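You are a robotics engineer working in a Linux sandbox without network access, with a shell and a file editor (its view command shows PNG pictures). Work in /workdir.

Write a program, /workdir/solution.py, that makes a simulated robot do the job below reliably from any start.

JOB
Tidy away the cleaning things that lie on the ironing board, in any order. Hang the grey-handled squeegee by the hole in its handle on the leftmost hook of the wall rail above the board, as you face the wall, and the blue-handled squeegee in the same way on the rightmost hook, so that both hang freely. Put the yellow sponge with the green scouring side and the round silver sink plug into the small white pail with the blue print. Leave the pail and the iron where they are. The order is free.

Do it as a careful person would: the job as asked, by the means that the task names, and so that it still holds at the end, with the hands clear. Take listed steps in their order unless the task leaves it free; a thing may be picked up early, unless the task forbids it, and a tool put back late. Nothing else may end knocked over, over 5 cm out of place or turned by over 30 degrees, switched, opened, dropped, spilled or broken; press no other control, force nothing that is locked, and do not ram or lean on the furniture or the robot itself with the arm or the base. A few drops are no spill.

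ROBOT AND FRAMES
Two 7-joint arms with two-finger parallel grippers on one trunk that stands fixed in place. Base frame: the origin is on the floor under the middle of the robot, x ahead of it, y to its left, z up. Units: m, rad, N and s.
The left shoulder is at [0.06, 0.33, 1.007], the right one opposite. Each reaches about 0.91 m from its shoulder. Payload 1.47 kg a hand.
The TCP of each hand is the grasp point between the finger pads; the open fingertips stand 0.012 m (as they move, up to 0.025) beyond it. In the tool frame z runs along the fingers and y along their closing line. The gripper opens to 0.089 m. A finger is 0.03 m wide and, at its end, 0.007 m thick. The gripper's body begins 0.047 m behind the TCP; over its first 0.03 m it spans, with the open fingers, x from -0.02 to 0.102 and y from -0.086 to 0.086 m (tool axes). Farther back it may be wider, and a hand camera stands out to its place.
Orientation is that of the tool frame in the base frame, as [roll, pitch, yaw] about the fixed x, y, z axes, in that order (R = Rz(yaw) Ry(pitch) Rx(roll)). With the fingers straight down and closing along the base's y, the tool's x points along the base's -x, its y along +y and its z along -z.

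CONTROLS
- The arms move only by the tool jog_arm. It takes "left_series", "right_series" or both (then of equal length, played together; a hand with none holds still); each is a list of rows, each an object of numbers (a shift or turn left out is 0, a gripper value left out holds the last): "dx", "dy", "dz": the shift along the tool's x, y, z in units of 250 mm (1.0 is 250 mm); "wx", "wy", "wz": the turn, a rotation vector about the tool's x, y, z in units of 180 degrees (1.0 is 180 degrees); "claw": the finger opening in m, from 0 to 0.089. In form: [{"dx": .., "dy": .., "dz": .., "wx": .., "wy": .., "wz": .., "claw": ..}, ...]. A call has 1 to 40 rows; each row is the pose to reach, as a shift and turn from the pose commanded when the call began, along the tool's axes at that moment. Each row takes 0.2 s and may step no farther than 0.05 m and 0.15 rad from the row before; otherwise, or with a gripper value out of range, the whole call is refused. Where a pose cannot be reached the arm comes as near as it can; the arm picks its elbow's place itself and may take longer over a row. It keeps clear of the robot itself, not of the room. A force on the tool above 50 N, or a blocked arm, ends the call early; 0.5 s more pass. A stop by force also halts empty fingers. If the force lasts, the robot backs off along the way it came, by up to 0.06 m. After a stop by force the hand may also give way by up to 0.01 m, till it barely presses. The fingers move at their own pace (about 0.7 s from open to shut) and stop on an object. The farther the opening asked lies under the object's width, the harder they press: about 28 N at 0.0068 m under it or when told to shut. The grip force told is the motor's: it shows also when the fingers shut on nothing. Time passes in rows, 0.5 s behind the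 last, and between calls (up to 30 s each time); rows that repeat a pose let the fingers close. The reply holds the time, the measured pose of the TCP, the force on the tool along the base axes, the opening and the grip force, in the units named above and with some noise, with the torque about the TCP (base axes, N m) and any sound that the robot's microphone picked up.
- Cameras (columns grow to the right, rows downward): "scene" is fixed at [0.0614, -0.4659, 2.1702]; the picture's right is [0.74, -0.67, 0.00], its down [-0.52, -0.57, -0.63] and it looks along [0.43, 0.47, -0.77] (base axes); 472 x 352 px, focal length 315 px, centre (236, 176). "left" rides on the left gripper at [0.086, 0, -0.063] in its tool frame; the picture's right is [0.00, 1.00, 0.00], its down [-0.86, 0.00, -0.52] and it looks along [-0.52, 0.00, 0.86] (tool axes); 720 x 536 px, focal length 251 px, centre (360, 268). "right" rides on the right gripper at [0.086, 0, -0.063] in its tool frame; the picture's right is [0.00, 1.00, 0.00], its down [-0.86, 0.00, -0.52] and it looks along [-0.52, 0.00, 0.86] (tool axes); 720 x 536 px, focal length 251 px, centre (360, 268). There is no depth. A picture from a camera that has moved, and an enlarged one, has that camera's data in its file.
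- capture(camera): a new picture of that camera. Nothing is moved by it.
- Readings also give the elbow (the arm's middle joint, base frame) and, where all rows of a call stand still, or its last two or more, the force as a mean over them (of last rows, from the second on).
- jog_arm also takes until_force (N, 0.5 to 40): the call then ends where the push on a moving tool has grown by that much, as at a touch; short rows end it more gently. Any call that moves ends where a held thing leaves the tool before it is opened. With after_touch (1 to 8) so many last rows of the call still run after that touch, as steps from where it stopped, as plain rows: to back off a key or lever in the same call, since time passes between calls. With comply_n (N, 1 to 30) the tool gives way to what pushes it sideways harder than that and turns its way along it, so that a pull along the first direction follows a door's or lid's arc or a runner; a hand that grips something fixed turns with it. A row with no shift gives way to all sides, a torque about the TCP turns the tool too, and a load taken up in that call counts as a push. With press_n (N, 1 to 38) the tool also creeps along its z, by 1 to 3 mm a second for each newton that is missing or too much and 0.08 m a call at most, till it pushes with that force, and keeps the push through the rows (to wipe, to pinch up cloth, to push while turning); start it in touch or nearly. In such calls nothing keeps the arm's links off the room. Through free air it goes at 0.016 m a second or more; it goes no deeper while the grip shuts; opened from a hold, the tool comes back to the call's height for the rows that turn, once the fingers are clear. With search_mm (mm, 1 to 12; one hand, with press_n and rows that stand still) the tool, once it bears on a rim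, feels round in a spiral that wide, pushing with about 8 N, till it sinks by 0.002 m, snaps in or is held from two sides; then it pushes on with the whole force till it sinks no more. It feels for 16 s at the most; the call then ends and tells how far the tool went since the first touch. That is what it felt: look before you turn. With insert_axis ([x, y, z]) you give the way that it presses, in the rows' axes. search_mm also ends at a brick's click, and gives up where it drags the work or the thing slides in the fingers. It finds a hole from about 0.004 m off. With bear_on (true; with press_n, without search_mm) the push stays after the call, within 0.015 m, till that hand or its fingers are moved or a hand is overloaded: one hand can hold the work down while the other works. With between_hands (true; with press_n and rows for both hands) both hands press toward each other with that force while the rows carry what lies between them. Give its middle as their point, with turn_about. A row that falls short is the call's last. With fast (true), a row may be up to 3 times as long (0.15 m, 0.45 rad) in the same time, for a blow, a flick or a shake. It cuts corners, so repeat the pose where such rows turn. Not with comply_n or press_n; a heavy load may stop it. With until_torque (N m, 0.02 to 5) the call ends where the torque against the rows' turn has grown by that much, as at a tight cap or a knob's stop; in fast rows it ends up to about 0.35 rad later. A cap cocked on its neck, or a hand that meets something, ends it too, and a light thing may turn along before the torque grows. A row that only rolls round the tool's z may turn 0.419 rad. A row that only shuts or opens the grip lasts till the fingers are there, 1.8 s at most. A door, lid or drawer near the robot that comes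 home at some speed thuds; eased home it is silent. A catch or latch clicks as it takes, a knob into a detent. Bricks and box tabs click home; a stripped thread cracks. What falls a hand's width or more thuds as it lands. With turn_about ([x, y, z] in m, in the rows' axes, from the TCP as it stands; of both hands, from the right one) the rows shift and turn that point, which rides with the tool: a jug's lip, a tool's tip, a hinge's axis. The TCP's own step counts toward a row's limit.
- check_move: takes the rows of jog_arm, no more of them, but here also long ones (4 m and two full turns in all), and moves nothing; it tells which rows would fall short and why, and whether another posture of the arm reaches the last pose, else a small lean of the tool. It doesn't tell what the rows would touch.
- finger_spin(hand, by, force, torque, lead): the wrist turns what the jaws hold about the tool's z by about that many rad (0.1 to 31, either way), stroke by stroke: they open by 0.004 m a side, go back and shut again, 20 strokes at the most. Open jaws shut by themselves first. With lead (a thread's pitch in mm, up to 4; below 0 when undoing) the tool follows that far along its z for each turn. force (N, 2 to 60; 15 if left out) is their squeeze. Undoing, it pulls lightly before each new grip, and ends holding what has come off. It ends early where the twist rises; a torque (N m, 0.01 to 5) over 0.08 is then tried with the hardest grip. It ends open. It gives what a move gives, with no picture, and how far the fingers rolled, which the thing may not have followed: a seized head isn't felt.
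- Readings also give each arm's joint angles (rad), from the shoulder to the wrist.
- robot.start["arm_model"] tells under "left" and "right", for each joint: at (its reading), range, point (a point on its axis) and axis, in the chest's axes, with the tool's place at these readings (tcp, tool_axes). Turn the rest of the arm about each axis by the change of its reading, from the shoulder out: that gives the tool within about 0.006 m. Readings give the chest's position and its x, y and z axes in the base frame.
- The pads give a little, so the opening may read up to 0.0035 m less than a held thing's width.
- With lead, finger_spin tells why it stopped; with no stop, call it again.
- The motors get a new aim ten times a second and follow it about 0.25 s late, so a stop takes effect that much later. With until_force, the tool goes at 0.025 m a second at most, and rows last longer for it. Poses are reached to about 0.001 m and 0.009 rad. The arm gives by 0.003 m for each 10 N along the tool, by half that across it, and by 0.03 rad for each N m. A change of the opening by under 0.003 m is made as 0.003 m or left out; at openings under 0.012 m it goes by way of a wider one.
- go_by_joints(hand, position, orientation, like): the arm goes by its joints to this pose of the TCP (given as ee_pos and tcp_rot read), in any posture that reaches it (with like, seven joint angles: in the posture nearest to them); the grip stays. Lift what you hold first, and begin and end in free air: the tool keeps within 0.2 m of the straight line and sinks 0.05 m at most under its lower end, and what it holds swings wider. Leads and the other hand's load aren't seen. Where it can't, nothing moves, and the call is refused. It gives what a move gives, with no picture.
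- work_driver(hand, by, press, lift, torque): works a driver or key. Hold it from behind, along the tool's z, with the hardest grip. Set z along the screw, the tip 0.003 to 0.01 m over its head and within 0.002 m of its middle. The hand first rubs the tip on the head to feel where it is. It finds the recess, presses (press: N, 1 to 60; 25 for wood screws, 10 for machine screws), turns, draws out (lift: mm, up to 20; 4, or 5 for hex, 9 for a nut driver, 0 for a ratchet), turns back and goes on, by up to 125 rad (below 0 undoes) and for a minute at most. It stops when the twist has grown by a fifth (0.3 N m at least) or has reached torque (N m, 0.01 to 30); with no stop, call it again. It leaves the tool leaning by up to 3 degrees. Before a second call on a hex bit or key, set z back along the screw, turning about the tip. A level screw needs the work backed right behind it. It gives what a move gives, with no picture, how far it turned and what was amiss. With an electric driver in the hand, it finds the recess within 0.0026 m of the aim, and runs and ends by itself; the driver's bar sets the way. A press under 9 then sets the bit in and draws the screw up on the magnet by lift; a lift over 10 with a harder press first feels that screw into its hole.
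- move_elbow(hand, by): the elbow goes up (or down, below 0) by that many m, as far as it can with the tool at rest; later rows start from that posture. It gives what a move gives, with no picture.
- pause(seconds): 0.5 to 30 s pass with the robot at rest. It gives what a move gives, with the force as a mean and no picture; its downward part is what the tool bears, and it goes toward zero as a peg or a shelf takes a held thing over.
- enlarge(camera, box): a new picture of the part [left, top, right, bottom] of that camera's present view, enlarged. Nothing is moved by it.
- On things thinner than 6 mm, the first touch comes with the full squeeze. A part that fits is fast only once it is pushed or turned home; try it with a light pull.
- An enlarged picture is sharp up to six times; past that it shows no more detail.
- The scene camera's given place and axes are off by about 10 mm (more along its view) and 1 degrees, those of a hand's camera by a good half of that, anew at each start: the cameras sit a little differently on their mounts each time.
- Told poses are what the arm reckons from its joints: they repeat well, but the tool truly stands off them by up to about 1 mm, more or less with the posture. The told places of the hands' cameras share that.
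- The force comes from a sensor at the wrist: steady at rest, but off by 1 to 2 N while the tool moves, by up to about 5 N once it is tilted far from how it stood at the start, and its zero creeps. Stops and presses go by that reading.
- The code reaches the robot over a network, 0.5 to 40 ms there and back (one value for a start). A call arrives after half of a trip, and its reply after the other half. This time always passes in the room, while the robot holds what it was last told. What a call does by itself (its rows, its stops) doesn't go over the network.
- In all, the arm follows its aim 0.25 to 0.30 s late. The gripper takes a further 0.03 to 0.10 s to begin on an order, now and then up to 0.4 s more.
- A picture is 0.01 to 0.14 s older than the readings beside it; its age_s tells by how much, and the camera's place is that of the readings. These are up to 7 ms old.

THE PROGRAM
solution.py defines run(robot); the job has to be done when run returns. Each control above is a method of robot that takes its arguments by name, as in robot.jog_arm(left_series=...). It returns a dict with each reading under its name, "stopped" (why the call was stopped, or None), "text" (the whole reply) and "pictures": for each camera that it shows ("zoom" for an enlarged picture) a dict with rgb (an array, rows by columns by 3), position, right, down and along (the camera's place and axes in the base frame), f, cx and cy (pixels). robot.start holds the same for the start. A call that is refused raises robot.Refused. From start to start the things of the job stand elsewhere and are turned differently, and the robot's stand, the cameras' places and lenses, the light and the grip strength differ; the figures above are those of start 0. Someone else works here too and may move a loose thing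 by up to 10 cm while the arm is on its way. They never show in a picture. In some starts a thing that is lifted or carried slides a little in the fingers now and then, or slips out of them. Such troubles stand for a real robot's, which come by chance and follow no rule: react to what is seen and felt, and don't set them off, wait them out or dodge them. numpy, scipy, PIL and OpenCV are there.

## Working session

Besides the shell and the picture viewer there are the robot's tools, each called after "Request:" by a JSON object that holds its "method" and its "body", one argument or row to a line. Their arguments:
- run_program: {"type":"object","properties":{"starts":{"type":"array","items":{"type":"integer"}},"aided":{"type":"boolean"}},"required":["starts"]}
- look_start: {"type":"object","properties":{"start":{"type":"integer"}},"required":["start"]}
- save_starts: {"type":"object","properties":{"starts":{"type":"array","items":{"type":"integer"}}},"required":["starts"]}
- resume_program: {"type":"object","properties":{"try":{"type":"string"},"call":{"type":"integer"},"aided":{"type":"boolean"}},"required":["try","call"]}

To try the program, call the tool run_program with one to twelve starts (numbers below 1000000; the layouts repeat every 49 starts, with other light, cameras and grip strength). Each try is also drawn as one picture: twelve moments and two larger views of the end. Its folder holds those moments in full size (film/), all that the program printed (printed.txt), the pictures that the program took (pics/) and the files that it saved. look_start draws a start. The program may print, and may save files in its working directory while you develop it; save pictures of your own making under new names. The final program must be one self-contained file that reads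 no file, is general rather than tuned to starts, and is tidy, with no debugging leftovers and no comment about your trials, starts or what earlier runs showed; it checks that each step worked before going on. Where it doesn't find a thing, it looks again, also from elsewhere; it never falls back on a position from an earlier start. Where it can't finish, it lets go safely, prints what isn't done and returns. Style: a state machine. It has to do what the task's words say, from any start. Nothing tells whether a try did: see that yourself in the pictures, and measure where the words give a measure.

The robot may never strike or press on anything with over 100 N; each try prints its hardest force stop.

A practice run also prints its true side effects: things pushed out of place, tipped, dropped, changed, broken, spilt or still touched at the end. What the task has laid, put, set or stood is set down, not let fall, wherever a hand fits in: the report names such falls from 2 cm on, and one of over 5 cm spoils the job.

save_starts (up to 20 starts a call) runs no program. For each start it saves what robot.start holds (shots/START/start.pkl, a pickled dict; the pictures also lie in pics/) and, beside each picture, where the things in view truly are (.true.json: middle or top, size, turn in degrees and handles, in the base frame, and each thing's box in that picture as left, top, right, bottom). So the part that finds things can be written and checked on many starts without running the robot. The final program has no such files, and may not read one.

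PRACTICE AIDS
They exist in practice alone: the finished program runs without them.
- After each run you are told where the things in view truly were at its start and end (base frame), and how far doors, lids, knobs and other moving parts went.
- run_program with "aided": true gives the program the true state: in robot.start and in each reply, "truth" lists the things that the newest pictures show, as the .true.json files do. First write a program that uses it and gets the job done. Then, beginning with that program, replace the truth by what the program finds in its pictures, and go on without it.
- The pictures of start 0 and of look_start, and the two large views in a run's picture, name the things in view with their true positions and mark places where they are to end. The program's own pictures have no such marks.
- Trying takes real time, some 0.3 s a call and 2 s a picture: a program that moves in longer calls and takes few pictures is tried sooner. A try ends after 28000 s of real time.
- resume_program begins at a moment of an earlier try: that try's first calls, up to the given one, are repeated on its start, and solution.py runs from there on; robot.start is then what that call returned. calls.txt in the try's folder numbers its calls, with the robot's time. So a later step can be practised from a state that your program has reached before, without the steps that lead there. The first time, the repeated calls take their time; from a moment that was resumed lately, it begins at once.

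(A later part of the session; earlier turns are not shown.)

```bash
cd /workdir && cat parts/p1* parts/p2* parts/p3*
```

```text
import collections
import itertools

import cv2
import numpy as np
from scipy.optimize import least_squares
from scipy.spatial.transform import Rotation

X, Y, Z = np.eye(3)
HANDS = ("left", "right")


class Trouble(Exception):
    """A step did not work; the state machine decides what comes next."""


# ---------------------------------------------------------------- geometry

def unit(v):
    v = np.asarray(v, float)
    return v / np.linalg.norm(v, axis=-1, keepdims=True)


def heading(angle):
    return np.array([np.cos(angle), np.sin(angle), 0.0])


def pose(position=(0, 0, 0), axes=None):
    t = np.eye(4)
    t[:3, 3] = position
    if axes is not None:
        t[:3, :3] = axes
    return t


def turn(vector):
    return pose(axes=Rotation.from_rotvec(vector).as_matrix())


def twist(six):
    """The pose with this shift (first three numbers) and rotation vector (last three); also for many at once."""
    six = np.asarray(six, float)
    t = np.zeros(six.shape[:-1] + (4, 4))
    t[..., :3, :3] = Rotation.from_rotvec(six[..., 3:]).as_matrix()
    t[..., :3, 3], t[..., 3, 3] = six[..., :3], 1
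    return t


def untwist(t):
    return np.r_[t[:3, 3], Rotation.from_matrix(t[:3, :3]).as_rotvec()]


def inverse(t):
    return pose(-t[:3, :3].T @ t[:3, 3], t[:3, :3].T)


def apply(t, points):
    return np.asarray(points, float) @ t[:3, :3].T + t[:3, 3]


def axes_from(z, x):
    """Axes with this z, and with x as near to the given x as it can be."""
    z = unit(z)
    x = unit(x - z * np.dot(x, z))
    return np.c_[x, np.cross(z, x), z]


def between(a, b, step, angle_step):
    """Poses from a (left out) to b, no farther apart than the steps."""
    six = untwist(inverse(a) @ b)
    count = int(max(1, np.ceil(np.linalg.norm(six[:3]) / step), np.ceil(np.linalg.norm(six[3:]) / angle_step)))
    return [a @ twist(six * k / count) for k in range(1, count + 1)]


def level(position, angle):
    """The pose at this position that is turned only about the vertical."""
    return pose(position) @ turn(angle * Z)


def bearing(t):
    return float(np.arctan2(t[1, 0], t[0, 0]))


def ring(radius, height, count=24):
    """A closed, level polygon round the z axis."""
    angles = np.linspace(0, 2 * np.pi, count + 1)
    return np.c_[radius * np.cos(angles), radius * np.sin(angles), np.full(count + 1, height)]


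def chain(a, b, radius, count):
    """Balls (x, y, z, radius) in a row from a to b."""
    return np.c_[np.linspace(a, b, count), np.full(count, radius)]


def moved_balls(t, balls):
    return np.c_[apply(t, balls[:, :3]), balls[:, 3]]


class Box:
    def __init__(self, frame, low, high):
        self.to_box = inverse(frame @ pose(np.add(low, high) / 2))
        self.half = np.subtract(high, low) / 2

    def distance(self, points):
        d = np.abs(apply(self.to_box, points)) - self.half
        return np.linalg.norm(np.maximum(d, 0), axis=-1) + np.minimum(d.max(-1), 0)


class Column:
    """An upright cylinder that reaches down to the floor; with an inner radius it is hollow."""

    def __init__(self, centre, radius, top, inner=None):
        self.centre, self.top = np.array(centre[:2]), top
        self.middle = 0 if inner is None else (radius + inner) / 2
        self.half = radius - self.middle

    def distance(self, points):
        out = np.abs(np.linalg.norm(points[..., :2] - self.centre, axis=-1) - self.middle) - self.half
        up = points[..., 2] - self.top
        return np.hypot(np.maximum(out, 0), np.maximum(up, 0)) + np.minimum(np.maximum(out, up), 0)


class Balls:
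    def __init__(self, balls):
        self.centres, self.radii = balls[:, :3], balls[:, 3]

    def distance(self, points):
        square = (points ** 2).sum(-1)[..., None] - 2 * points @ self.centres.T + (self.centres ** 2).sum(-1)
        return (np.sqrt(np.maximum(square, 0)) - self.radii).min(-1)


class Touchable:
    """An obstacle that the hand and its load are meant to come close to: only the arm has to keep off it."""

    def __init__(self, obstacle):
        self.distance = obstacle.distance


# ---------------------------------------------------------------- the arms' shape and kinematics

# Balls that cover the left arm's links with all joints at zero, from the shoulder. The right arm is its mirror image.
LINK_BALLS = [
    (1, chain([0, -0.085, 0], [0, -0.085, 0.11], 0.056, 3)),
    (1, chain([0, -0.035, 0.14], [0, 0, 0.17], 0.056, 2)),
    (2, chain([0.025, -0.02, 0.23], [0.0525, -0.045, 0.293], 0.055, 2)),
    (3, chain([0.0525, 0.02, 0.293], [0.0525, 0.085, 0.293], 0.054, 2)),
    (3, chain([0.02, 0.078, 0.335], [-0.012, 0.065, 0.375], 0.054, 2)),
    (3, chain([-0.025, 0, 0.37], [-0.025, 0, 0.46], 0.054, 3)),
    (4, chain([-0.025, 0.03, 0.51], [-0.025, 0.065, 0.555], 0.042, 2)),
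    (4, chain([-0.025, 0.07, 0.595], [-0.025, 0.07, 0.6355], 0.044, 2)),
    (5, chain([-0.025, -0.02, 0.6355], [-0.025, 0.02, 0.6355], 0.047, 2)),
    (5, chain([-0.063, 0, 0.625], [-0.101, 0, 0.61], 0.051, 2)),
    (5, chain([-0.101, 0, 0.66], [-0.101, 0, 0.715], 0.044, 2)),
]
SHOULDER_BALLS = 2
LINK_MARGIN = 0.025
JOINT_WEIGHTS = np.array([1.4, 1.4, 1.1, 1.0, 0.7, 0.7, 0.35])
WRIST_BEHIND_TCP, WRIST_OFFSET, WRIST_REACH = 0.2466, 0.076, 0.646
STRETCHED = 0.40
BENT = np.array([-9, -9, -9, STRETCHED + 0.3, -9, -9, -9])
SEED_RANGE = np.array([[-2.5, 2.5], [-1.4, 1.4], [-2.5, 2.5], [0.9, 2.0], [-2.8, 2.8], [-1.2, 2.4], [-2.8, 2.8]])
OPEN = 0.089
NO_LOAD = np.zeros((0, 4))
ROBOT_BODY = [Column([0.06, 0.33], 0.07, 0.98), Column([0.06, -0.33], 0.07, 0.98), Column([-0.12, 0], 0.035, 1.55),
              Box(np.eye(4), [-0.2, -0.1, 1.49], [0.04, 0.1, 1.66])]


def posture_distance(a, b):
    return np.linalg.norm((a - b) * JOINT_WEIGHTS, axis=-1)


def finger_reach(gap):
    """How far the fingertips stand beyond the TCP at this opening."""
    return float(np.interp(gap, [0, 0.02, 0.04, 0.06, 0.075, OPEN], [0.025, 0.025, 0.0238, 0.0208, 0.017, 0.012]))


def hand_balls(gap):
    """Balls that cover the gripper and its camera, in the tool frame."""
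    half, tip = gap / 2, finger_reach(gap)
    knuckle = np.array([0, np.interp(gap, [0, 0.06, OPEN], [0.043, 0.066, 0.074]), -0.044 - 0.3 * gap])
    side = np.vstack([
        chain([-0.009, half + 0.003, tip - 0.008], [0.009, half + 0.003, tip - 0.008], 0.008, 2),
        chain([0, half + 0.005, tip - 0.025], [0, half + 0.008, tip - 0.044], 0.014, 2),
        chain(knuckle / 2 + [0, half / 2 + 0.004, tip / 2 - 0.022], knuckle, 0.013, 2),
        chain([0, 0.024, -0.078], [0, 0.012, -0.125], 0.038, 2)])
    return np.vstack([side, side * [1, -1, 1, 1],
                      [[-0.04, 0, -0.105, 0.028], [0.058, 0, -0.11, 0.014], [0.094, 0, -0.078, 0.026]]])


class Kinematics:
    """Forward and inverse kinematics of one arm, for many postures at once."""

    def __init__(self, start, hand):
        model = start["arm_model"][hand]
        chest = pose(start["chest position"], np.array(start["chest axes"]).T)
        self.rest = np.array(model["at"])
        self.limits = np.array(model["range"])
        self.points = apply(chest, model["point"])
        self.axes = unit(model["axis"]) @ chest[:3, :3].T
        tool_axes = np.array(model["tool_axes"])
        self.tool = chest @ pose(model["tcp"], axes_from(tool_axes[2], tool_axes[0]))
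        self.shoulder = self.points[0]
        self.cross = [np.cross(np.eye(3), axis) for axis in self.axes]
        upright = self.links(np.zeros((1, 7)))[0]
        mirror = [1, 1 if hand == "left" else -1, 1, 1]
        self.balls = [(link, moved_balls(inverse(upright[link]) @ pose(self.shoulder), balls * mirror))
                      for link, balls in LINK_BALLS]
        self.ball_link = np.concatenate([np.full(len(balls), link) for link, balls in self.balls])
        self.ball_radius = np.concatenate([balls[:, 3] for _, balls in self.balls])

    def links(self, q):
        """How each link has moved from where it stands at the model's readings."""
        out = np.zeros((len(q), 7, 4, 4))
        step, total = np.tile(np.eye(4), (len(q), 1, 1)), np.eye(4)
        for i, k in enumerate(self.cross):
            angle = (q[:, i] - self.rest[i])[:, None, None]
            step[:, :3, :3] = np.eye(3) + np.sin(angle) * k + (1 - np.cos(angle)) * (k @ k)
            step[:, :3, 3] = self.points[i] - step[:, :3, :3] @ self.points[i]
            out[:, i] = total = total @ step
        return out

    def tool_pose(self, q):
        return self.links(np.atleast_2d(q))[:, 6] @ self.tool

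    def solve(self, targets, q, rounds, margin):
        """Least joint motion from each posture to its target; also tells which ones got there."""
        for left in range(rounds, -1, -1):
            links = self.links(q)
            tool = links[:, 6] @ self.tool
            spin = np.cross(tool[:, :3, :3], targets[..., :3, :3], axis=-2).sum(-1) / 2
            error = np.c_[targets[..., :3, 3] - tool[:, :3, 3], 0.3 * spin]
            miss = np.linalg.norm(error, axis=1)
            if not left or miss.max() < 2e-4:
                break
            axes = np.einsum("nijk,ik->nij", links[:, :, :3, :3], self.axes)
            points = np.einsum("nijk,ik->nij", links[:, :, :3, :3], self.points) + links[:, :, :3, 3]
            jacobian = np.concatenate([np.cross(axes, tool[:, None, :3, 3] - points), 0.3 * axes], 2)
            square = jacobian.transpose(0, 2, 1) @ jacobian + 2e-4 * np.eye(6)
            step = (jacobian @ np.linalg.solve(square, error[..., None]))[..., 0]
            step /= np.maximum(1, np.abs(step).max(1) / 0.5)[:, None]
            q = np.clip(q + step, self.limits[:, 0] + margin, self.limits[:, 1] - margin)
        aligned = (tool[:, :3, :3] * targets[..., :3, :3]).sum((1, 2)) > 2
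        return q, (miss < 1e-3) & aligned

    def within_reach(self, tools):
        """Whether the wrist, with its sideways offset turned to the shoulder, is near enough for these tool poses."""
        wrist = tools[..., :3, 3] - WRIST_BEHIND_TCP * tools[..., :3, 2] - self.shoulder
        along = (wrist * tools[..., :3, 2]).sum(-1)
        across = np.linalg.norm(np.cross(wrist, tools[..., :3, 2]), axis=-1)
        return np.hypot(across - WRIST_OFFSET, along) < WRIST_REACH

    def link_points(self, links):
        return np.concatenate([balls[:, :3] @ links[:, link, :3, :3].transpose(0, 2, 1) + links[:, link, None, :3, 3]
                               for link, balls in self.balls], 1)

    def body(self, q, tool_balls):
        """All the balls of the arm, the hand and its load in one posture."""
        links = self.links(np.atleast_2d(q))
        return np.vstack([np.c_[self.link_points(links)[0], self.ball_radius],
                          moved_balls(links[0, 6] @ self.tool, tool_balls)])

    def clearance(self, q, tool_balls, obstacles):
        """The room that is left round arm, hand and load in each posture."""
        links = self.links(q)
        tool = links[:, 6] @ self.tool
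        arm = self.link_points(links)
        hand = tool_balls[:, :3] @ tool[:, :3, :3].transpose(0, 2, 1) + tool[:, None, :3, 3]
        points = np.concatenate([arm, hand], 1)
        radius = np.r_[self.ball_radius + LINK_MARGIN, tool_balls[:, 3]]
        room = np.full(len(q), 1.0)
        for obstacle in obstacles:
            part = slice(SHOULDER_BALLS, len(self.ball_radius) if isinstance(obstacle, Touchable) else None)
            room = np.minimum(room, (obstacle.distance(points[:, part]) - radius[part]).min(1))
        outer = np.r_[self.ball_link >= 3, np.ones(len(tool_balls), bool)]
        for part in ROBOT_BODY:
            room = np.minimum(room, (part.distance(points[:, outer]) - radius[outer]).min(1))
        for near, far in ((self.ball_link <= 3, np.r_[self.ball_link < 0, np.ones(len(tool_balls), bool)]),
                          (self.ball_link <= 1, np.r_[self.ball_link >= 4, np.zeros(len(tool_balls), bool)])):
            a, b = arm[:, near], points[:, far]
            square = (a ** 2).sum(-1)[:, :, None] - 2 * a @ b.transpose(0, 2, 1) + (b ** 2).sum(-1)[:, None]
            gaps = np.sqrt(np.maximum(square, 0)) - self.ball_radius[near, None] - radius[far]
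            room = np.minimum(room, gaps.min((1, 2)) - 0.01)
        return room

    def slack(self, q):
        """How far each posture is from the joints' ends and from a stretched elbow."""
        ends = np.minimum(q - self.limits[:, 0], self.limits[:, 1] - q).min(-1)
        return np.minimum(ends, q[..., 3] - STRETCHED)


# ---------------------------------------------------------------- cameras

class View:
    """A picture with its camera.

    `mount` corrects the told pose of the camera, in its own axes; `cast` is the tint in which it sees grey.
    """

    def __init__(self, picture, mount, cast):
        self.rgb, self.cast = picture["rgb"], cast
        self.told = pose(picture["position"], axes_from(picture["along"], np.asarray(picture["right"], float)))
        self.f, self.centre = picture["f"], np.array([picture["cx"], picture["cy"]], float)
        self.size = np.array(self.rgb.shape[1::-1])
        self.clear = np.ones(self.rgb.shape[:2], np.uint8)
        self.blurred = {}
        self.remount(mount)

    def remount(self, mount):
        self.pose = self.told @ twist(mount)
        self.eye = self.pose[:3, 3]
        return self

    def depth(self, points):
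        return (points - self.eye) @ self.pose[:3, 2]

    def project(self, points):
        local = (np.asarray(points) - self.eye) @ self.pose[:3, :3]
        return self.centre + self.f * local[..., :2] / np.maximum(local[..., 2:], 1e-4)

    def rays(self, pixels):
        flat = (np.asarray(pixels, float) - self.centre) / self.f
        return unit(np.concatenate([flat, np.ones_like(flat[..., :1])], -1) @ self.pose[:3, :3].T)

    def on_plane(self, pixels, height):
        rays = self.rays(pixels)
        return self.eye + rays * ((height - self.eye[2]) / rays[..., 2:])

    def hide_hull(self, points):
        """Marks what these points enclose in the picture as unseen."""
        pixels = np.clip(self.project(points), -2e4, 2e4).astype(np.int32)
        cv2.fillConvexPoly(self.clear, cv2.convexHull(pixels), 0)

    def hide(self, balls):
        for ball in balls[self.depth(balls[:, :3]) > balls[:, 3]]:
            self.hide_hull(ball[:3] + ring(ball[3] + 0.002, 0, 12) @ axes_from(ball[:3] - self.eye, self.pose[:3, 1]).T)
        return self

    def sample(self, image, pixels, border=cv2.BORDER_REPLICATE):
        grid = (np.clip(pixels, -10, 1e4) - 0.5).astype(np.float32).reshape(-1, *pixels.shape[-2:])
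        values = cv2.remap(image, grid, None, cv2.INTER_LINEAR, borderMode=border)
        return values.reshape(pixels.shape[:-1] + image.shape[2:])

    def sees(self, pixels):
        return self.sample(self.clear, pixels, cv2.BORDER_CONSTANT) > 0

    def shades(self, sigma):
        """The logarithm of the blurred colours: its steps do not depend on the brightness of the light."""
        level = int(np.clip(round(2 * np.log2(sigma)), -2, 8))
        if level not in self.blurred:
            self.blurred[level] = np.log(blur(self.rgb.astype(np.float32), 2 ** (level / 2)) + 12)
        return self.blurred[level]

    def tint(self, points):
        """Above zero where the picture is yellow or green at these points, below it where blue; NaN where unseen."""
        pixels = self.project(points)
        shades = self.sample(self.shades(1), pixels)
        return np.where(self.sees(pixels), shades[..., 1] - shades[..., 2] - self.cast, np.nan)


def plane_grid(frame, low, high, cell):
    """Points of the frame's xy plane; rows run along its x and columns along its y."""
    x, y = np.meshgrid(np.arange(low[0], high[0], cell), np.arange(low[1], high[1], cell), indexing="ij")
    return apply(frame, np.stack([x, y, np.zeros_like(x)], -1))


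def blur(image, sigma):
    return cv2.GaussianBlur(image, (0, 0), sigma)


def peak(scores):
    """Row and column of the best score, to a fraction of a cell; None where it lies on the border."""
    i, j = np.unravel_index(scores.argmax(), scores.shape)
    if not (0 < i < scores.shape[0] - 1 and 0 < j < scores.shape[1] - 1):
        return None
    return np.array([k + (a - c) / min(2 * (a + c - 2 * b), -1e-9)
                     for k, (a, b, c) in ((i, scores[i - 1:i + 2, j]), (j, scores[i, j - 1:j + 2]))])


def fabric_matches(views, patch_frame, search):
    """Pixels at which pairs of views show the same speck of the board's cover."""
    cell, half = 0.001, 16
    grid = plane_grid(patch_frame, [-0.19, -0.22], [0.19, 0.22], cell)
    maps = []
    for view in views:
        pixels = view.project(grid)
        flat = view.sample(view.shades(0.5).mean(-1), pixels)
        maps.append(np.clip(blur(flat, 0.8) - blur(flat, 3), -0.035, 0.035) * view.sees(pixels))
    spots = list(itertools.product(*(range(half + search, cells - half - search, 24) for cells in grid.shape[:2])))
    matches = []
    for a, b in itertools.combinations(range(len(views)), 2):
        found = []
        for i, j in spots:
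            patch = maps[a][i - half:i + half + 1, j - half:j + half + 1]
            if patch.std() < 1e-3 or (patch == 0).any() or (np.abs(patch) > 0.0349).mean() > 0.05:
                continue
            reach = half + search
            scores = cv2.matchTemplate(maps[b][i - reach:i + reach + 1, j - reach:j + reach + 1], patch,
                                       cv2.TM_CCOEFF_NORMED)
            best = peak(scores)
            if best is not None and scores.max() > 0.5:
                found.append([grid[i, j], grid[i, j] + patch_frame[:3, :2] @ (best - search) * cell])
        if found:
            found = np.array(found)
            matches.append((a, b, views[a].project(found[:, 0]), views[b].project(found[:, 1])))
    return matches
```

```bash
cd /workdir && cat parts/p4* parts/p5* 
```

```text
# ---------------------------------------------------------------- finding a known shape by its edges

class Outline:
    """The edges of a thing in its own frame, given as (corners, bulge, weight) for each line.

    A line with a bulge runs inside a rounded part, whose silhouette is seen that far to its right.
    """

    def __init__(self, step, *lines):
        points, tangents, bulges, weights = [], [], [], []
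        for corners, bulge, weight in lines:
            corners = np.asarray(corners, float)
            runs = np.diff(corners, axis=0)
            along = np.r_[0, np.cumsum(np.linalg.norm(runs, axis=1))]
            count = max(int(along[-1] / step), len(runs))
            at = (np.arange(count) + 0.5) * along[-1] / count
            points.append(np.stack([np.interp(at, along, column) for column in corners.T], 1))
            tangents.append(unit(runs)[np.searchsorted(along, at) - 1])
            bulges.append(np.full(count, bulge))
            weights.append(np.full(count, weight / count))
        self.points, self.tangents = np.vstack(points), np.vstack(tangents)
        self.bulges, self.weights = np.concatenate(bulges), np.concatenate(weights)
        self.weights /= self.weights.sum()

    def edges(self, view, frames, width):
        """For each pose and point: how surely the picture has an edge there (0 to 1), and whether it is in view."""
        axes = frames[:, :3, :3].transpose(0, 2, 1)
        points = self.points @ axes + frames[:, None, :3, 3]
        side = unit(np.cross(points - view.eye, self.tangents @ axes))
        scale = view.f / max(np.median(view.depth(points[0])), 0.05)
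        width = max(width, 0.8 / scale)
        image = view.shades(0.6 * width * scale)
        outer, inner = (view.project(points + side * (self.bulges[:, None] + offset)) for offset in (width, -width))
        step = np.linalg.norm(view.sample(image, outer) - view.sample(image, inner), axis=-1)
        return step / (step + EDGE_STEP), view.sees(outer) & view.sees(inner)

    def score(self, views, frames, width):
        sure, seen = np.array([self.edges(view, frames, width) for view in views]).transpose(1, 0, 2, 3)
        share = seen / np.maximum(seen.sum(0), 1)
        return ((sure * share).sum(0) + UNSEEN_EDGE * ~seen.any(0)) @ self.weights

    def fit(self, views, frame, spread, finest, rounds=14):
        """The pose near the frame that fits the pictures best; spread tells how far each of its six numbers may be off."""
        random = np.random.default_rng(0)
        spread = np.asarray(spread, float)
        widths = np.geomspace(max(0.6 * spread[:3].max(), finest), finest, rounds - 4)
        mean, cover = np.zeros(6), np.eye(6)
        for width in np.r_[widths, [finest] * 4]:
            trials = mean + random.normal(size=(180, 6)) @ np.linalg.cholesky(cover + 1e-9 * np.eye(6)).T
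            trials[0] = mean
            scores = self.score(views, frame @ twist(trials * spread), width) - 0.002 * (trials ** 2).sum(1)
            best = trials[np.argsort(-scores)[:18]]
            mean, cover = best.mean(0), 0.25 * cover + 0.9 * np.cov(best.T)
        return frame @ twist(mean * spread)

    def quality(self, views, frame, width):
        """By how much the edges stand out at this pose above those at poses beside it."""
        shifts = np.vstack([np.zeros(3), np.random.default_rng(0).normal(size=(24, 3)) * 6 * width])
        scores = self.score(views, np.array([pose(shift) @ frame for shift in shifts]), width)
        return scores[0] - np.median(scores[1:])

    def share_seen(self, views, frame):
        return np.any([self.edges(view, frame[None], 0)[1][0] for view in views], 0) @ self.weights

    def seek(self, views, plane, low, high, cell, angles, count, lay=np.eye(4)):
        """Likely poses with their scores, the best first, in this part of the plane and turned by one of the angles.

        `lay` is the thing's pose on the plane before it is shifted and turned.
        """
        tangents = self.tangents @ lay[:3, :3].T
        bulges = np.where(self.bulges > 0, np.maximum(self.bulges, cell), 0)
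        flat = apply(lay, self.points) + bulges[:, None] * unit(np.cross(tangents, Z) + 1e-9)
        rim = int(np.linalg.norm(flat[:, :2], axis=1).max() / cell) + 2
        height = self.weights @ flat[:, 2]
        grid = plane_grid(plane @ pose(height * Z), np.subtract(low, rim * cell), np.add(high, rim * cell), cell)
        maps = edge_maps(views, grid, cell)
        rows, columns = np.subtract(grid.shape[:2], 2 * rim)
        scores = np.zeros((len(angles), rows, columns), np.float32)
        for total, angle in zip(scores, angles):
            cells = np.round(apply(turn(angle * Z), flat)[:, :2] / cell).astype(int) + rim
            runs = np.round((np.arctan2(tangents[:, 1], tangents[:, 0]) + angle) / np.pi * 8).astype(int) % 8
            for (i, j), run, weight in zip(cells, runs, self.weights):
                total += np.float32(weight) * maps[run, i:i + rows, j:j + columns]
        found = []
        for _ in range(count):
            k, i, j = np.unravel_index(scores.argmax(), scores.shape)
            found.append((scores[k, i, j], plane @ level([low[0] + i * cell, low[1] + j * cell, 0], angles[k]) @ lay))
            alike = np.cos(np.asarray(angles) - angles[k]) > 0.9
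            scores[alike, max(i - 6, 0):i + 7, max(j - 6, 0):j + 7] = -1
        return found


EDGE_STEP = 0.15
UNSEEN_EDGE = 0.2


def edge_maps(views, grid, cell):
    """For eight directions: how surely an edge runs that way at each point of the grid."""
    total, weights = np.zeros((8,) + grid.shape[:2], np.float32), np.full(grid.shape[:2], 1e-3, np.float32)
    for view in views:
        pixels = view.project(grid)
        distance = np.linalg.norm(grid - view.eye, axis=-1)
        seen = cv2.erode(view.sees(pixels).astype(np.uint8), np.ones((3, 3)))
        if not seen.any():
            continue
        flat = view.sample(view.shades(0.45 * cell * view.f / np.median(distance[seen > 0])), pixels)
        down, across = (cv2.Sobel(flat, -1, dx, dy) / 4 for dx, dy in ((0, 1), (1, 0)))
        steps = np.array([np.linalg.norm(across * np.cos(a) - down * np.sin(a), axis=-1)
                          for a in np.arange(8) * np.pi / 8])
        sure = steps / (steps + EDGE_STEP)
        weight = (seen / distance ** 2).astype(np.float32)
        total += weight * (sure - 0.7 * np.roll(sure, 4, 0))
        weights += weight
    return total / weights


# ---------------------------------------------------------------- the shapes of the things

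def mirrored(half):
    """A line and its mirror image across the x axis, joined."""
    half = np.array(half, float)
    return np.vstack([half * [1, -1, 1], half[::-1]])


# The board's frame: on its top, at the middle of its square end; x points to the wall and y to the left.
BOARD_HEIGHT_GUESS = 0.88
BOARD_ALONG = np.array([0, 0.008, 0.03, 0.72, 0.80, 0.90, 1.0, 1.08, 1.107, 1.117])
BOARD_HALF_WIDTH = np.array([0.16, 0.181, 0.189, 0.189, 0.175, 0.136, 0.093, 0.058, 0.04, 0.015])
BOARD = Outline(0.02, (np.c_[np.r_[BOARD_HALF_WIDTH, -BOARD_HALF_WIDTH[::-1], BOARD_HALF_WIDTH[0]],
                             -np.r_[BOARD_ALONG, BOARD_ALONG[::-1], 0], np.full(21, -0.004)], 0, 1))

# A squeegee's frame: in the middle of its hole; x points away from the blade and z along the hole.
SQUEEGEE_HEIGHT = 0.014
HANDLE_EDGE = mirrored([[-0.108, 0.005, -0.002], [-0.08, 0.0058, -0.001], [-0.06, 0.0065, 0], [-0.04, 0.0066, 0],
                        [-0.02, 0.0062, 0], [0.0, 0.0054, 0], [0.003, 0.0049, 0], [0.0053, 0.0034, 0], [0.0066, 0.0012, 0]])
HOLE_RIM = ring(0.0043, 0.009, 12)
BLADE_EDGES = [(np.array(line) * [1, side, 1], 0, weight) for side in (1, -1) for line, weight in (
    ([[-0.168, 0, -0.007], [-0.168, 0.123, -0.007]], 1), ([[-0.1465, 0, -0.003], [-0.1465, 0.123, -0.003]], 1),
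    ([[-0.1305, 0.03, -0.01], [-0.1305, 0.123, -0.01]], 0.4), ([[-0.166, 0.123, -0.007], [-0.136, 0.123, -0.005]], 0.7))]
SQUEEGEE = Outline(0.007, (HANDLE_EDGE, 0.008, 3), (HOLE_RIM, 0, 0.8), *BLADE_EDGES)

HANDLE = Outline(0.002, (HANDLE_EDGE[1:-1], 0.008, 3), (HANDLE_EDGE[5:-5], 0.008, 1), (HOLE_RIM, 0, 1.2))

# Plug, sponge and pail have their frames under their middles.
PLUG_HEIGHT = 0.027
PLUG = Outline(0.005, (ring(0.0332, 0.005), 0, 3), (ring(0.006, 0.022, 12), 0.004, 1))
PAIL_RADIUS, PAIL_HEIGHT, PAIL_FLOOR, PAIL_TAPER = 0.081, 0.115, 0.004, 0.087
PAIL = Outline(0.006, (ring(PAIL_RADIUS, PAIL_HEIGHT), 0, 1))
SPONGE_SIZE = np.array([0.095, 0.065, 0.032])

# A hook's frame: in the middle of its bow; x points to the wall and y to the left. The rail's is its leftmost hook's.
HOOK_COUNT, HOOK_SPACING, WALL_BEHIND_HOOK = 6, 0.1, 0.07
RAIL_LENGTH = (HOOK_COUNT - 1) * HOOK_SPACING
HOOK_WIRE = np.array([[-0.015, 0, 0.0173], [-0.0148, 0, 0.005], [-0.0127, 0, 0.0005], [-0.008, 0, -0.0017],
                      [0.007, 0, -0.0017], [0.0118, 0, 0.0005], [0.0138, 0, 0.005], [0.0138, 0, 0.046]])
HOOK_TIP = HOOK_WIRE[0]
SHANK = np.linspace([0.0138, 0, 0.003], [0.0138, 0, 0.06], 8)
BAR = np.array([[0.023, 0.04, 0.054], [0.023, -RAIL_LENGTH - 0.04, 0.054]])


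def wire(corners, radius, weight):
    return [(corners, radius, weight / 2), (corners[::-1], radius, weight / 2)]


HOOK = Outline(0.0015, *wire(HOOK_WIRE[:4], 0.0017, 3), *wire(HOOK_WIRE[3:], 0.0017, 3),
               (HOOK_TIP + np.outer([-0.001, 0.001], Y), 0, 0.6))
RAIL = Outline(0.012, *wire(BAR, 0.006, 2),
               *(line for k in range(HOOK_COUNT) for line in wire(SHANK - k * HOOK_SPACING * Y, 0.0017, 1)))


# A grip: the tool's pose in the thing's frame, and the openings before it, at the thing's sides and when squeezing.
Grip = collections.namedtuple("Grip", "pose opening width squeeze cost")
DOWN = pose(axes=np.diag([1.0, -1, -1]))
FINGER_HALF_WIDTH, PAD_BEHIND_TIP = 0.015, 0.008


def leaning(lean):
    """Fingers down, then leant so that they point toward x and the camera's side comes up."""
    return turn(-np.radians(lean) * Y) @ DOWN


def make_grip(along, floor, lean, spin, width, squeeze, cost):
    """The pads close at this place along x, and the fingertips' lowest corners stay at the floor's height."""
    up = floor + FINGER_HALF_WIDTH * abs(np.sin(np.radians(lean))) + PAD_BEHIND_TIP * np.cos(np.radians(lean))
    tool = level([along, 0, up], np.radians(spin)) @ leaning(lean) @ pose((PAD_BEHIND_TIP - finger_reach(width)) * Z)
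    return Grip(tool, min(width + 0.024, OPEN), width, squeeze, cost)


# A way in which a thing may lie: `lay` is its pose on the board, `marks` are points that show its colour.
Shape = collections.namedtuple("Shape", "outline lay angles marks balls grips")

HANDLE_WIDTH, HANDLE_FLOOR = 0.029, 0.003 - SQUEEGEE_HEIGHT
HANGING_GRIPS = [make_grip(along, HANDLE_FLOOR, lean, 0, HANDLE_WIDTH, 0, cost)
                 for along, lean, cost in ((-0.065, 48, 0.1), (-0.07, 54, 0), (-0.076, 60, 0.1), (-0.085, 66, 0.4))]
SQUEEGEE_SHAPE = Shape(
    SQUEEGEE, pose(SQUEEGEE_HEIGHT * Z), np.radians(np.arange(0, 360, 4)), np.linspace([-0.02, 0, 0.009], [-0.1, 0, 0.007], 9),
    np.vstack([chain([0, 0, 0], [-0.12, 0, -0.002], 0.015, 8), chain([-0.149, -0.11, -0.006], [-0.149, 0.11, -0.006], 0.02, 10)]),
    [make_grip(-0.088, HANDLE_FLOOR, lean, spin, HANDLE_WIDTH, 0, abs(lean) / 100)
     for lean in (-35, -18, 0, 18, 35, 52) for spin in (0, 180)])
PAIL_SHAPE = Shape(PAIL, np.eye(4), [0], ring(0.07, PAIL_HEIGHT, 8), np.array([[0, 0, 0, PAIL_RADIUS - 0.01]]), [])
PLUG_SHAPE = Shape(PLUG, np.eye(4), [0], ring(0.02, 0.01, 8), np.c_[ring(0.021, 0.013, 8), np.full(9, 0.013)],
                   [make_grip(0, 0.013, lean, spin, 0.02, 0, cost)
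                    for lean, cost in ((18, 0), (30, 0.5)) for spin in range(0, 360, 30)])


def sponge_shape(size):
    corners = np.array([[1, 1, 2], [-1, 1, 2], [-1, -1, 2], [1, -1, 2], [1, 1, 2]]) * size / 2
    spots = [np.linspace(0.016 - side / 2, side / 2 - 0.016, int(side / 0.02)) for side in size]
    balls = np.array([[x, y, z + size[2] / 2, 0.017] for x, y, z in itertools.product(*spots)])
    grips = [make_grip(-back * size[0] * np.cos(np.radians(spin)), size[2] - 0.02, lean, spin, size[1], size[1] - 0.015,
                       abs(lean) / 80 + back)
             for lean, back in ((0, 0), (12, 0), (-12, 0), (25, 0), (25, 0.25), (40, 0.25), (55, 0.25)) for spin in (0, 180)]
    return Shape(Outline(0.005, (corners - 0.002 * Z, 0, 1)), np.eye(4), np.radians(np.arange(0, 180, 5)),
                 corners * [0.7, 0.6, 1], balls, grips)


SPONGE_SHAPES = [sponge_shape(SPONGE_SIZE[order]) for order in ([0, 1, 2], [0, 2, 1], [1, 2, 0])]
```

```bash
cd /workdir && cat parts/p6* parts/p7* 
```

```text
# ---------------------------------------------------------------- moving the arms

Option = collections.namedtuple("Option", "cost index q")
BODY_IN_VIEW = 0.8


class Arm:
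    """One arm with its hand and camera."""

    def __init__(self, rig, hand):
        self.rig, self.robot, self.hand = rig, rig.robot, hand
        self.kin = Kinematics(rig.robot.start, hand)
        self.aim = self.pose
        self.load = NO_LOAD
        self.mount = np.zeros(6)
        self.cast = 0.0
        self.calibrations = 0
        self.first_view = self.view(rig.robot.start["pictures"][hand])
        self.told_camera = inverse(self.pose) @ self.first_view.told

    def reading(self, name):
        return np.array(self.rig.readings[f"{self.hand}_{name}"], float)

    @property
    def pose(self):
        return pose(self.reading("ee_pos"), Rotation.from_euler("xyz", self.reading("tcp_rot")).as_matrix())

    @property
    def q(self):
        return self.reading("joint angles")

    @property
    def gap(self):
        return float(self.reading("finger_gap"))

    @property
    def camera(self):
        """The camera's pose in the tool frame."""
        return self.told_camera @ twist(self.mount)

    @property
    def other(self):
        return self.rig.arms["left" if self.hand == "right" else "right"]

    def tool_balls(self):
        return np.vstack([hand_balls(self.gap), self.load])

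    def body(self):
        return self.kin.body(self.q, self.tool_balls())

    def obstacle(self):
        return [Balls(self.body() + [0, 0, 0, 0.02])]

    # looking

    def view(self, picture):
        view = View(picture, self.mount, self.cast)
        view.clear[int(view.centre[1] + BODY_IN_VIEW * view.f):] = 0
        return view.hide(moved_balls(self.pose, hand_balls(self.gap)[:-3]))

    def look(self):
        picture = self.rig.note(self.robot.capture(camera=self.hand))["pictures"][self.hand]
        return self.view(picture).hide(self.other.body())

    def look_closely(self, points):
        """An enlarged picture that holds these points."""
        whole = self.first_view
        local = apply(inverse(self.pose @ self.camera), points)
        pixels = whole.centre + whole.f * local[:, :2] / np.maximum(local[:, 2:], 0.01)
        span = whole.size * np.clip((np.ptp(pixels, axis=0) / whole.size).max(), 1 / 6, 1)
        corner = np.clip((pixels.min(0) + pixels.max(0) - span) / 2, 0, whole.size - span)
        box = [int(round(v)) for v in np.r_[corner, corner + span]]
        return self.view(self.rig.note(self.robot.enlarge(camera=self.hand, box=box))["pictures"]["zoom"])

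    def viewpoint(self, eye, target, camera_side):
        """The tool pose that puts the camera at the eye, looking at the target, on that side of the hand."""
        lens = self.camera
        axes = axes_from(np.subtract(target, eye), np.asarray(camera_side, float)) @ axes_from(lens[:3, 2], X).T
        return pose(eye - axes @ lens[:3, 3], axes)

    # straight moves

    def jog(self, targets, **options):
        """One row for each pose; returns why the arm stopped early, or None."""
        for first in range(0, len(targets), 40):
            batch = targets[first:first + 40]
            sixes = [untwist(inverse(self.aim) @ target) / [0.25, 0.25, 0.25, np.pi, np.pi, np.pi] for target in batch]
            rows = [dict(zip(("dx", "dy", "dz", "wx", "wy", "wz"), map(float, six))) for six in sixes]
            stopped = self.call(self.robot.jog_arm, **{f"{self.hand}_series": rows}, **options)
            self.aim = self.pose if stopped or self.miss(batch[-1]) > 0.006 else batch[-1]
            if stopped:
                return stopped
        return None

    def call(self, control, **arguments):
        try:
            return self.rig.note(control(**arguments))["stopped"]
        except self.robot.Refused as refusal:
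            raise Trouble(f"a move of the {self.hand} arm was refused: {refusal}") from None

    def miss(self, target):
        six = untwist(inverse(self.pose) @ target)
        return np.linalg.norm(six[:3]) + 0.05 * np.linalg.norm(six[3:])

    def slide(self, *targets, step=0.03, **options):
        rows = [self.aim]
        for target in targets:
            rows += between(rows[-1], target, step, min(0.12, 8 * step))
        return self.jog(rows[1:], **options)

    def move(self, *targets, step=0.03):
        """A straight move through free air."""
        stopped = self.slide(*targets, step=step)
        if not stopped and self.miss(targets[-1]) > 0.006:
            stopped = self.slide(targets[-1], step=step)
        if stopped or self.miss(targets[-1]) > 0.01:
            raise Trouble(f"the {self.hand} hand did not get there: {stopped or 'out of reach'}")

    def settle(self, target, point=(0, 0, 0), within=0.0007):
        """Works off what is left between the target and the measured place of this point of the tool."""
        for _ in range(3):
            left = apply(target, point) - apply(self.pose, point)
            if np.linalg.norm(left) < within:
                return
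            self.jog([pose(left) @ self.aim])
            self.aim = target

    def lower(self, target, force):
        """Goes gently to the target or to the first touch; returns by how much it stayed above the target."""
        self.slide(target, step=0.005, until_force=force)
        return self.pose[2, 3] - target[2, 3]

    def claw(self, gap):
        self.call(self.robot.jog_arm, **{f"{self.hand}_series": [{"claw": float(gap)}]})

    def wait(self, seconds):
        self.call(self.robot.pause, seconds=seconds)

    def force(self):
        self.wait(0.5)
        return self.reading("ft_force")

    # planning

    def postures(self, targets, seeds):
        """Postures for each of the target poses: the target's index and the joint angles."""
        index = np.repeat(np.arange(len(targets)), seeds)
        spread = np.tile(np.linspace(0, 1, seeds) ** 0.4, len(targets))[:, None]
        anywhere = self.rig.random.uniform(*SEED_RANGE.T, (len(index), 7))
        q, reached = self.kin.solve(targets[index], self.q + spread * (anywhere - self.q), 30, 0.2)
        return index[reached], q[reached]

    def track(self, paths, q, tool_balls, obstacles):
        """Follows pose paths as straight moves do; gives the least room and the least slack on each."""
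        room, slack = np.full(len(q), 1.0), np.full(len(q), 1.0)
        q = q.copy()
        for k in range(paths.shape[1]):
            live = np.flatnonzero((slack > 0) & (room > -0.03))
            if not len(live):
                break
            after, reached = self.kin.solve(paths[live, k], q[live], 10, 0.0)
            smooth = np.abs(after - q[live]).max(1) < 0.8
            slack[live] = np.minimum(slack[live], np.where(reached & smooth, self.kin.slack(after), -1))
            room[live] = np.minimum(room[live], self.kin.clearance(after, tool_balls, obstacles))
            q[live] = after
        return room, slack

    def can_follow(self, path, obstacles):
        """Whether straight moves lead from the present posture along this path."""
        dense = [self.pose]
        for target in path:
            dense += between(dense[-1], target, 0.03, 0.15)
        room, slack = self.track(np.array([dense[1:]]), self.q[None], self.tool_balls(), obstacles)
        return room[0] > -0.008 and slack[0] > 0.08

    def options(self, paths, obstacles, tool_balls, costs, effort):
        """Ways to follow one of these pose paths (of equal length), the best first; effort counts the postures tried."""
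        paths = np.asarray(paths)
        near = np.flatnonzero(self.kin.within_reach(paths).all(1))
        if not len(near):
            return []
        index, q = self.postures(paths[near, 0], int(np.clip(effort // len(near), 4, 80)))
        index = near[index]
        room, slack = self.track(paths[index], q, tool_balls, obstacles)
        cost = (0.15 * posture_distance(q, self.q) + 40 * np.maximum(0.03 - room, 0) + 3 * np.maximum(0.5 - slack, 0)
                + np.asarray(costs)[index])
        return [Option(cost[k], index[k], q[k]) for k in np.argsort(cost) if room[k] > 0 and slack[k] > 0.15]

    def route(self, goal, obstacles):
        """Postures that lead to the goal through free air, or None: two random trees grow till they meet."""
        start, balls, random = self.q, self.tool_balls(), self.rig.random
        ends = self.kin.clearance(np.array([start, goal]), balls, obstacles)

        def advance(a, b):
            q = np.linspace(a, b, int(posture_distance(a, b) / 0.05) + 2)
            needed = np.minimum(0.03, np.minimum(ends[0] + 0.04 * posture_distance(q, start),
                                                 ends[1] + 0.04 * posture_distance(q, goal)) - 0.004)
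            blocked = np.flatnonzero(self.kin.clearance(q, balls, obstacles) < needed)
            return (q[max(blocked[0] - 3, 0)], False) if len(blocked) else (b, True)

        def grow(tree, target):
            branch = tree[np.argmin(posture_distance(np.array([branch[-1] for branch in tree]), target))]
            end, arrived = advance(branch[-1], target)
            tree.append(branch + [end])
            return arrived

        def shorten(path):
            kept = [0]
            while kept[-1] < len(path) - 1:
                kept.append(next(k for k in range(len(path) - 1, kept[-1], -1)
                                 if k == kept[-1] + 1 or advance(path[kept[-1]], path[k])[1]))
            return [path[k] for k in kept]

        trees = [[start]], [[goal]]
        for attempt in range(260):
            one, two = trees[attempt % 2], trees[1 - attempt % 2]
            if attempt:
                sample = start + random.uniform() * (goal - start) + random.normal(0, 0.3 + attempt / 200, 7)
                grow(one, np.clip(sample, self.kin.limits[:, 0] + 0.3, self.kin.limits[:, 1] - 0.2).clip(BENT))
            if grow(two, one[-1][-1]):
                path = trees[0][-1] + trees[1][-1][-2::-1]
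                for _ in range(3):
                    path = shorten(path)
                    path = [q for a, b in zip(path, path[1:]) for q in np.linspace(a, b, 3, endpoint=False)] + [goal]
                    path = shorten(path[::-1])[::-1]
                return path[1:]
        return None

    def travel(self, route):
        """Goes along a route by the joints; False where the robot refuses a part of it."""
        begin = self.q
        for corner in route:
            count = int(np.ceil(posture_distance(begin, corner) / 0.8 + 1e-6))
            for q in np.linspace(begin, corner, count + 1)[1:]:
                target = self.kin.tool_pose(q)[0]
                try:
                    stopped = self.call(self.robot.go_by_joints, hand=self.hand, position=target[:3, 3].tolist(),
                                        orientation=Rotation.from_matrix(target[:3, :3]).as_euler("xyz").tolist(),
                                        like=q.tolist())
                except Trouble as trouble:
                    print(trouble)
                    return False
                self.aim = self.pose if stopped else target
                if stopped:
                    raise Trouble(f"the {self.hand} arm was stopped on its way: {stopped}")
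            begin = corner
        return True

    def go(self, options, obstacles):
        """Goes to the first posture of the best option that has a free route; returns that option's index."""
        tried = []
        for option in options:
            if len(tried) < 6 and all(posture_distance(option.q, q) > 0.3 for q in tried):
                tried.append(option.q)
                route = self.route(option.q, obstacles + self.other.obstacle())
                if route is not None and self.travel(route):
                    return option.index
        raise Trouble(f"the {self.hand} arm finds no free way")

    def go_along(self, ways, obstacles, on_the_way, effort):
        """Goes to the beginning of the best of these ways (cost, pose path) and returns its index."""
        costs, paths = zip(*ways)
        return self.go(self.options(paths, obstacles + self.other.obstacle(), hand_balls(self.gap), costs, effort), on_the_way)


class Rig:
    """The robot and its newest readings."""

    def __init__(self, robot):
        self.robot = robot
        self.readings = dict(robot.start)
        self.random = np.random.default_rng(0)
        self.arms = {hand: Arm(self, hand) for hand in HANDS}

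    def note(self, reply):
        self.readings.update(reply)
        return reply


# ---------------------------------------------------------------- the room and the things in it

BOARD_AREA = [-0.22, -1.12], [0.22, 0.02]
FACING_WALL = pose(axes=np.c_[Z, Y, -X])
MOUNT_SPREAD = np.array([0.01, 0.01, 0.01, 0.02, 0.02, 0.02, 0.03])
BLUE_TINT, NO_TINT, SPONGE_TINT = (-9, -0.2), (-0.2, 0.13), (0.13, 9)


def locate_board(views):
    angles = np.radians(np.arange(-70, 71, 2))
    (score, frame), = BOARD.seek(views, pose(BOARD_HEIGHT_GUESS * Z), [0, -0.4], [1.1, 0.9], 0.012, angles, 1)
    return BOARD.fit(views, frame, [0.015, 0.015, 0.01, 0, 0, 0.02], 0.004) if score > 0.25 else None


def locate_rail(views, board):
    """Tries upright planes behind the board, one after the other."""
    lay = inverse(FACING_WALL) @ pose(RAIL_LENGTH / 2 * Y)
    found = [RAIL.seek(views, board @ pose(away * X) @ FACING_WALL, [0.35, -1.0], [1.0, -0.2], 0.004, [0], 1, lay)[0]
             for away in np.arange(0.1, 0.52, 0.012)]
    frames = [RAIL.fit(views, frame, [0.006, 0.004, 0.003, 0, 0, 0.012], 0.0015)
              for _, frame in sorted(found, key=lambda one: -one[0])[:6]]
    frames += [frame @ pose(side * HOOK_SPACING * Y) for frame in frames for side in (1, -1)]
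    qualities = [RAIL.quality(views, frame, 0.0015) for frame in frames]
    note("rail", np.round(qualities, 2))
    return frames[np.argmax(qualities)] if max(qualities) > 0.13 else None


def calibrate(views, patch):
    """The camera's true mount and the board's true height: with them all views agree on the cover's specks."""
    def misses(guess):
        for view in views:
            view.remount(guess[:6])
        apart = [views[a].on_plane(here, guess[6]) - views[b].on_plane(there, guess[6]) for a, b, here, there in matches]
        return np.r_[np.vstack(apart)[:, :2].ravel() / 0.001, (guess - first) / MOUNT_SPREAD]

    first = guess = np.r_[np.zeros(6), patch[2, 3]]
    for search in (25, 5):
        patch = pose((guess[6] - patch[2, 3]) * Z) @ patch
        matches = fabric_matches([view.remount(guess[:6]) for view in views], patch, search)
        if sum(len(here) for _, _, here, _ in matches) < 40:
            return None
        guess = least_squares(misses, guess, loss="cauchy", f_scale=0.5, x_scale=0.01).x
    note("calibration", sum(len(m[2]) for m in matches), len(matches), np.round(guess * 1000, 1), np.median(np.abs(misses(guess))).round(2))
    return guess if np.median(np.abs(misses(guess))) < 0.5 else None


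class Thing:
    """A loose thing: the shapes that it may lie in, the range of its tint, and the hook that it belongs on, if any."""

    def __init__(self, name, shapes, tints, least_quality, hook=None):
        self.name, self.shapes, self.tints, self.least_quality, self.hook = name, shapes, tints, least_quality, hook
        self.shape, self.frame = shapes[0], None
        self.lying, self.done = True, False
        self.tries = 0

    def balls(self):
        return moved_balls(self.frame, self.shape.balls)

    def coloured(self, views, points):
        """The share of these points that have the thing's tint."""
        tints = np.array([view.tint(points) for view in views])
        return ((tints > self.tints[0]) & (tints < self.tints[1])).sum() / max((~np.isnan(tints)).sum(), 3)

    def rate(self, views, shape, frame, others):
        """The fitted pose and its quality, which is zero where the colour is wrong or another thing is in the way."""
        frame = shape.outline.fit(views, frame, [0.004, 0.004, 0, 0, 0, 0.04 * (len(shape.angles) > 1)], 0.0012, 9)
        balls = moved_balls(frame, shape.balls)
        possible = (self.coloured(views, apply(frame, shape.marks)) > 0.7
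                    and all((other.distance(balls[:, :3]) - balls[:, 3]).min() > -0.018 for other in others))
        return possible * shape.outline.quality(views, frame, 0.0012), shape, frame

    def search(self, views, plane, area, others):
        return [self.rate(views, shape, frame, others) for shape in self.shapes
                for _, frame in shape.outline.seek(views, plane, *area, 0.004, shape.angles, 8, shape.lay)]

    def find(self, views, board, others):
        """Looks where the thing was and, if that place is in view and empty, all over the board."""
        rated = [] if self.frame is None else [self.rate(views, self.shape, self.frame, others)]
        if not rated or (rated[0][0] < 1.4 * self.least_quality and self.shape.outline.share_seen(views, self.frame) > 0.7):
            rated += self.search(views, board, BOARD_AREA, others)
        quality, shape, frame = max(rated, key=lambda one: one[0])
        TR.found(self, quality, frame, len(rated))
        if quality > self.least_quality:
            self.shape, self.frame = shape, frame
        return quality > self.least_quality


class World:
    def __init__(self, board):
        self.board, self.rail = board, None
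        self.pail = Thing("pail", [PAIL_SHAPE], (-9, 9), 0.18)
        self.plug = Thing("sink plug", [PLUG_SHAPE], NO_TINT, 0.17)
        self.sponge = Thing("sponge", SPONGE_SHAPES, SPONGE_TINT, 0.24)
        self.things = [self.plug, self.sponge, Thing("grey squeegee", [SQUEEGEE_SHAPE], NO_TINT, 0.17, hook=0),
                       Thing("blue squeegee", [SQUEEGEE_SHAPE], BLUE_TINT, 0.17, hook=HOOK_COUNT - 1)]

    def update(self, views):
        """Finds the things in these pictures, the large ones first; returns those that were seen."""
        seen = [self.pail] if self.pail.find(views, self.board, []) else []
        for view in views if seen else []:
            view.hide_hull(apply(self.pail.frame, np.vstack([PAIL.points, PAIL_SHAPE.marks * [1, 1, 0]])))
        for thing in self.things[::-1]:
            if thing.lying and thing.find(views, self.board, [Balls(other.balls()) for other in seen]):
                seen.append(thing)
        return seen

    def in_pail(self, thing, view):
        """Whether a picture from above the pail shows this thing in it."""
        if thing is self.sponge:
            share = thing.coloured([view], plane_grid(self.pail.frame @ pose(0.04 * Z), [-0.05] * 2, [0.05] * 2, 0.005))
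            note("sponge share", share)
            return share > 0.2
        height = PAIL_FLOOR + self.sponge.done * SPONGE_SIZE[2]
        rated = thing.search([view], self.pail.frame @ pose(height * Z), ([-0.042] * 2, [0.042] * 2), [])
        note("plug in pail", np.round([r[0] for r in rated], 2))
        return max(quality for quality, _, _ in rated) > thing.least_quality

    def hook(self, thing):
        return self.rail @ pose(-thing.hook * HOOK_SPACING * Y)

    def room(self):
        """What stands fast or hangs. The arms also keep out of the space beyond the rail's ends, for shelves and walls."""
        iron = Box(self.board, [-0.16, -0.01, -1], [0.18, 0.2, 0.15])
        behind = Box(np.eye(4), [-2, -2, 0], [-0.35, 2, 3])
        if self.rail is None:
            return [iron, behind] + [Box(self.board, low, high) for low, high in (
                ([0.2, -3, -1], [2, 3, 2]), ([0.11, -3, 0.62], [2, 3, 2]), ([-0.12, -0.18, 0.3], [2, 3, 2]),
                ([-3, -3, -1], [3, -1.25, 2]))]
        hanging = [Box(self.hook(thing), [-0.035, -0.135, -0.18], [1, 0.135, 0])
                   for thing in self.things if thing.done and thing.hook is not None]
        return [iron, behind] + hanging + [Box(self.rail, low, high) for low, high in (
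            ([WALL_BEHIND_HOOK, -3, -2], [2, 3, 2]), ([-0.018, -RAIL_LENGTH - 0.06, -0.005], [1, 0.06, 0.08]),
            ([-0.25, 0.33, -0.24], [2, 3, 2]), ([-0.12, 0.36, -0.38], [2, 3, 2]),
            ([-3, -3, -2], [3, -RAIL_LENGTH - 0.55, 2]))]

    def top(self):
        return Box(self.board, [-3, -3, -1], [3, 3, 0])

    def aloft(self):
        """The obstacles for moves that stay above everything on the board, wherever that may lie."""
        return self.room() + [self.top(), Box(self.board, [-0.19, -0.92, -1], [0.19, 0, PAIL_HEIGHT + 0.005])]

    def loose(self, but):
        """The things on the board as obstacles; the pail's handle stands out from it."""
        return [Column(thing.frame[:3, 3], PAIL_RADIUS + 0.01, thing.frame[2, 3] + PAIL_HEIGHT) if thing is self.pail
                else Balls(thing.balls())
                for thing in [self.pail] + self.things if thing.lying and thing.frame is not None and thing is not but]

    def down_to(self, thing):
        """The obstacles for a move down to this thing."""
        return self.room() + [Touchable(self.top())] + self.loose(thing)

    def free_places(self, thing):
        """Poses in which the thing lies wholly on the board and well clear of the others."""
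        spots = itertools.product(np.arange(-0.16, 0.17, 0.04), np.arange(-0.95, 0, 0.05), np.radians(np.arange(0, 360, 15)))
        places = np.array([level([x, y, 0], angle) for x, y, angle in spots]) @ thing.shape.lay
        points = thing.shape.balls[:, :3] @ places[:, :3, :3].transpose(0, 2, 1) + places[:, None, :3, 3]
        inside = np.minimum(np.interp(-points[..., 1], BOARD_ALONG, BOARD_HALF_WIDTH) - np.abs(points[..., 0]), -points[..., 1])
        room = np.min([other.distance(apply(self.board, points)) - thing.shape.balls[:, 3]
                       for other in self.room() + self.loose(thing)], 0)
        return self.board @ places[(inside.min(1) > 0.015) & (room.min(1) > 0.02)]
```

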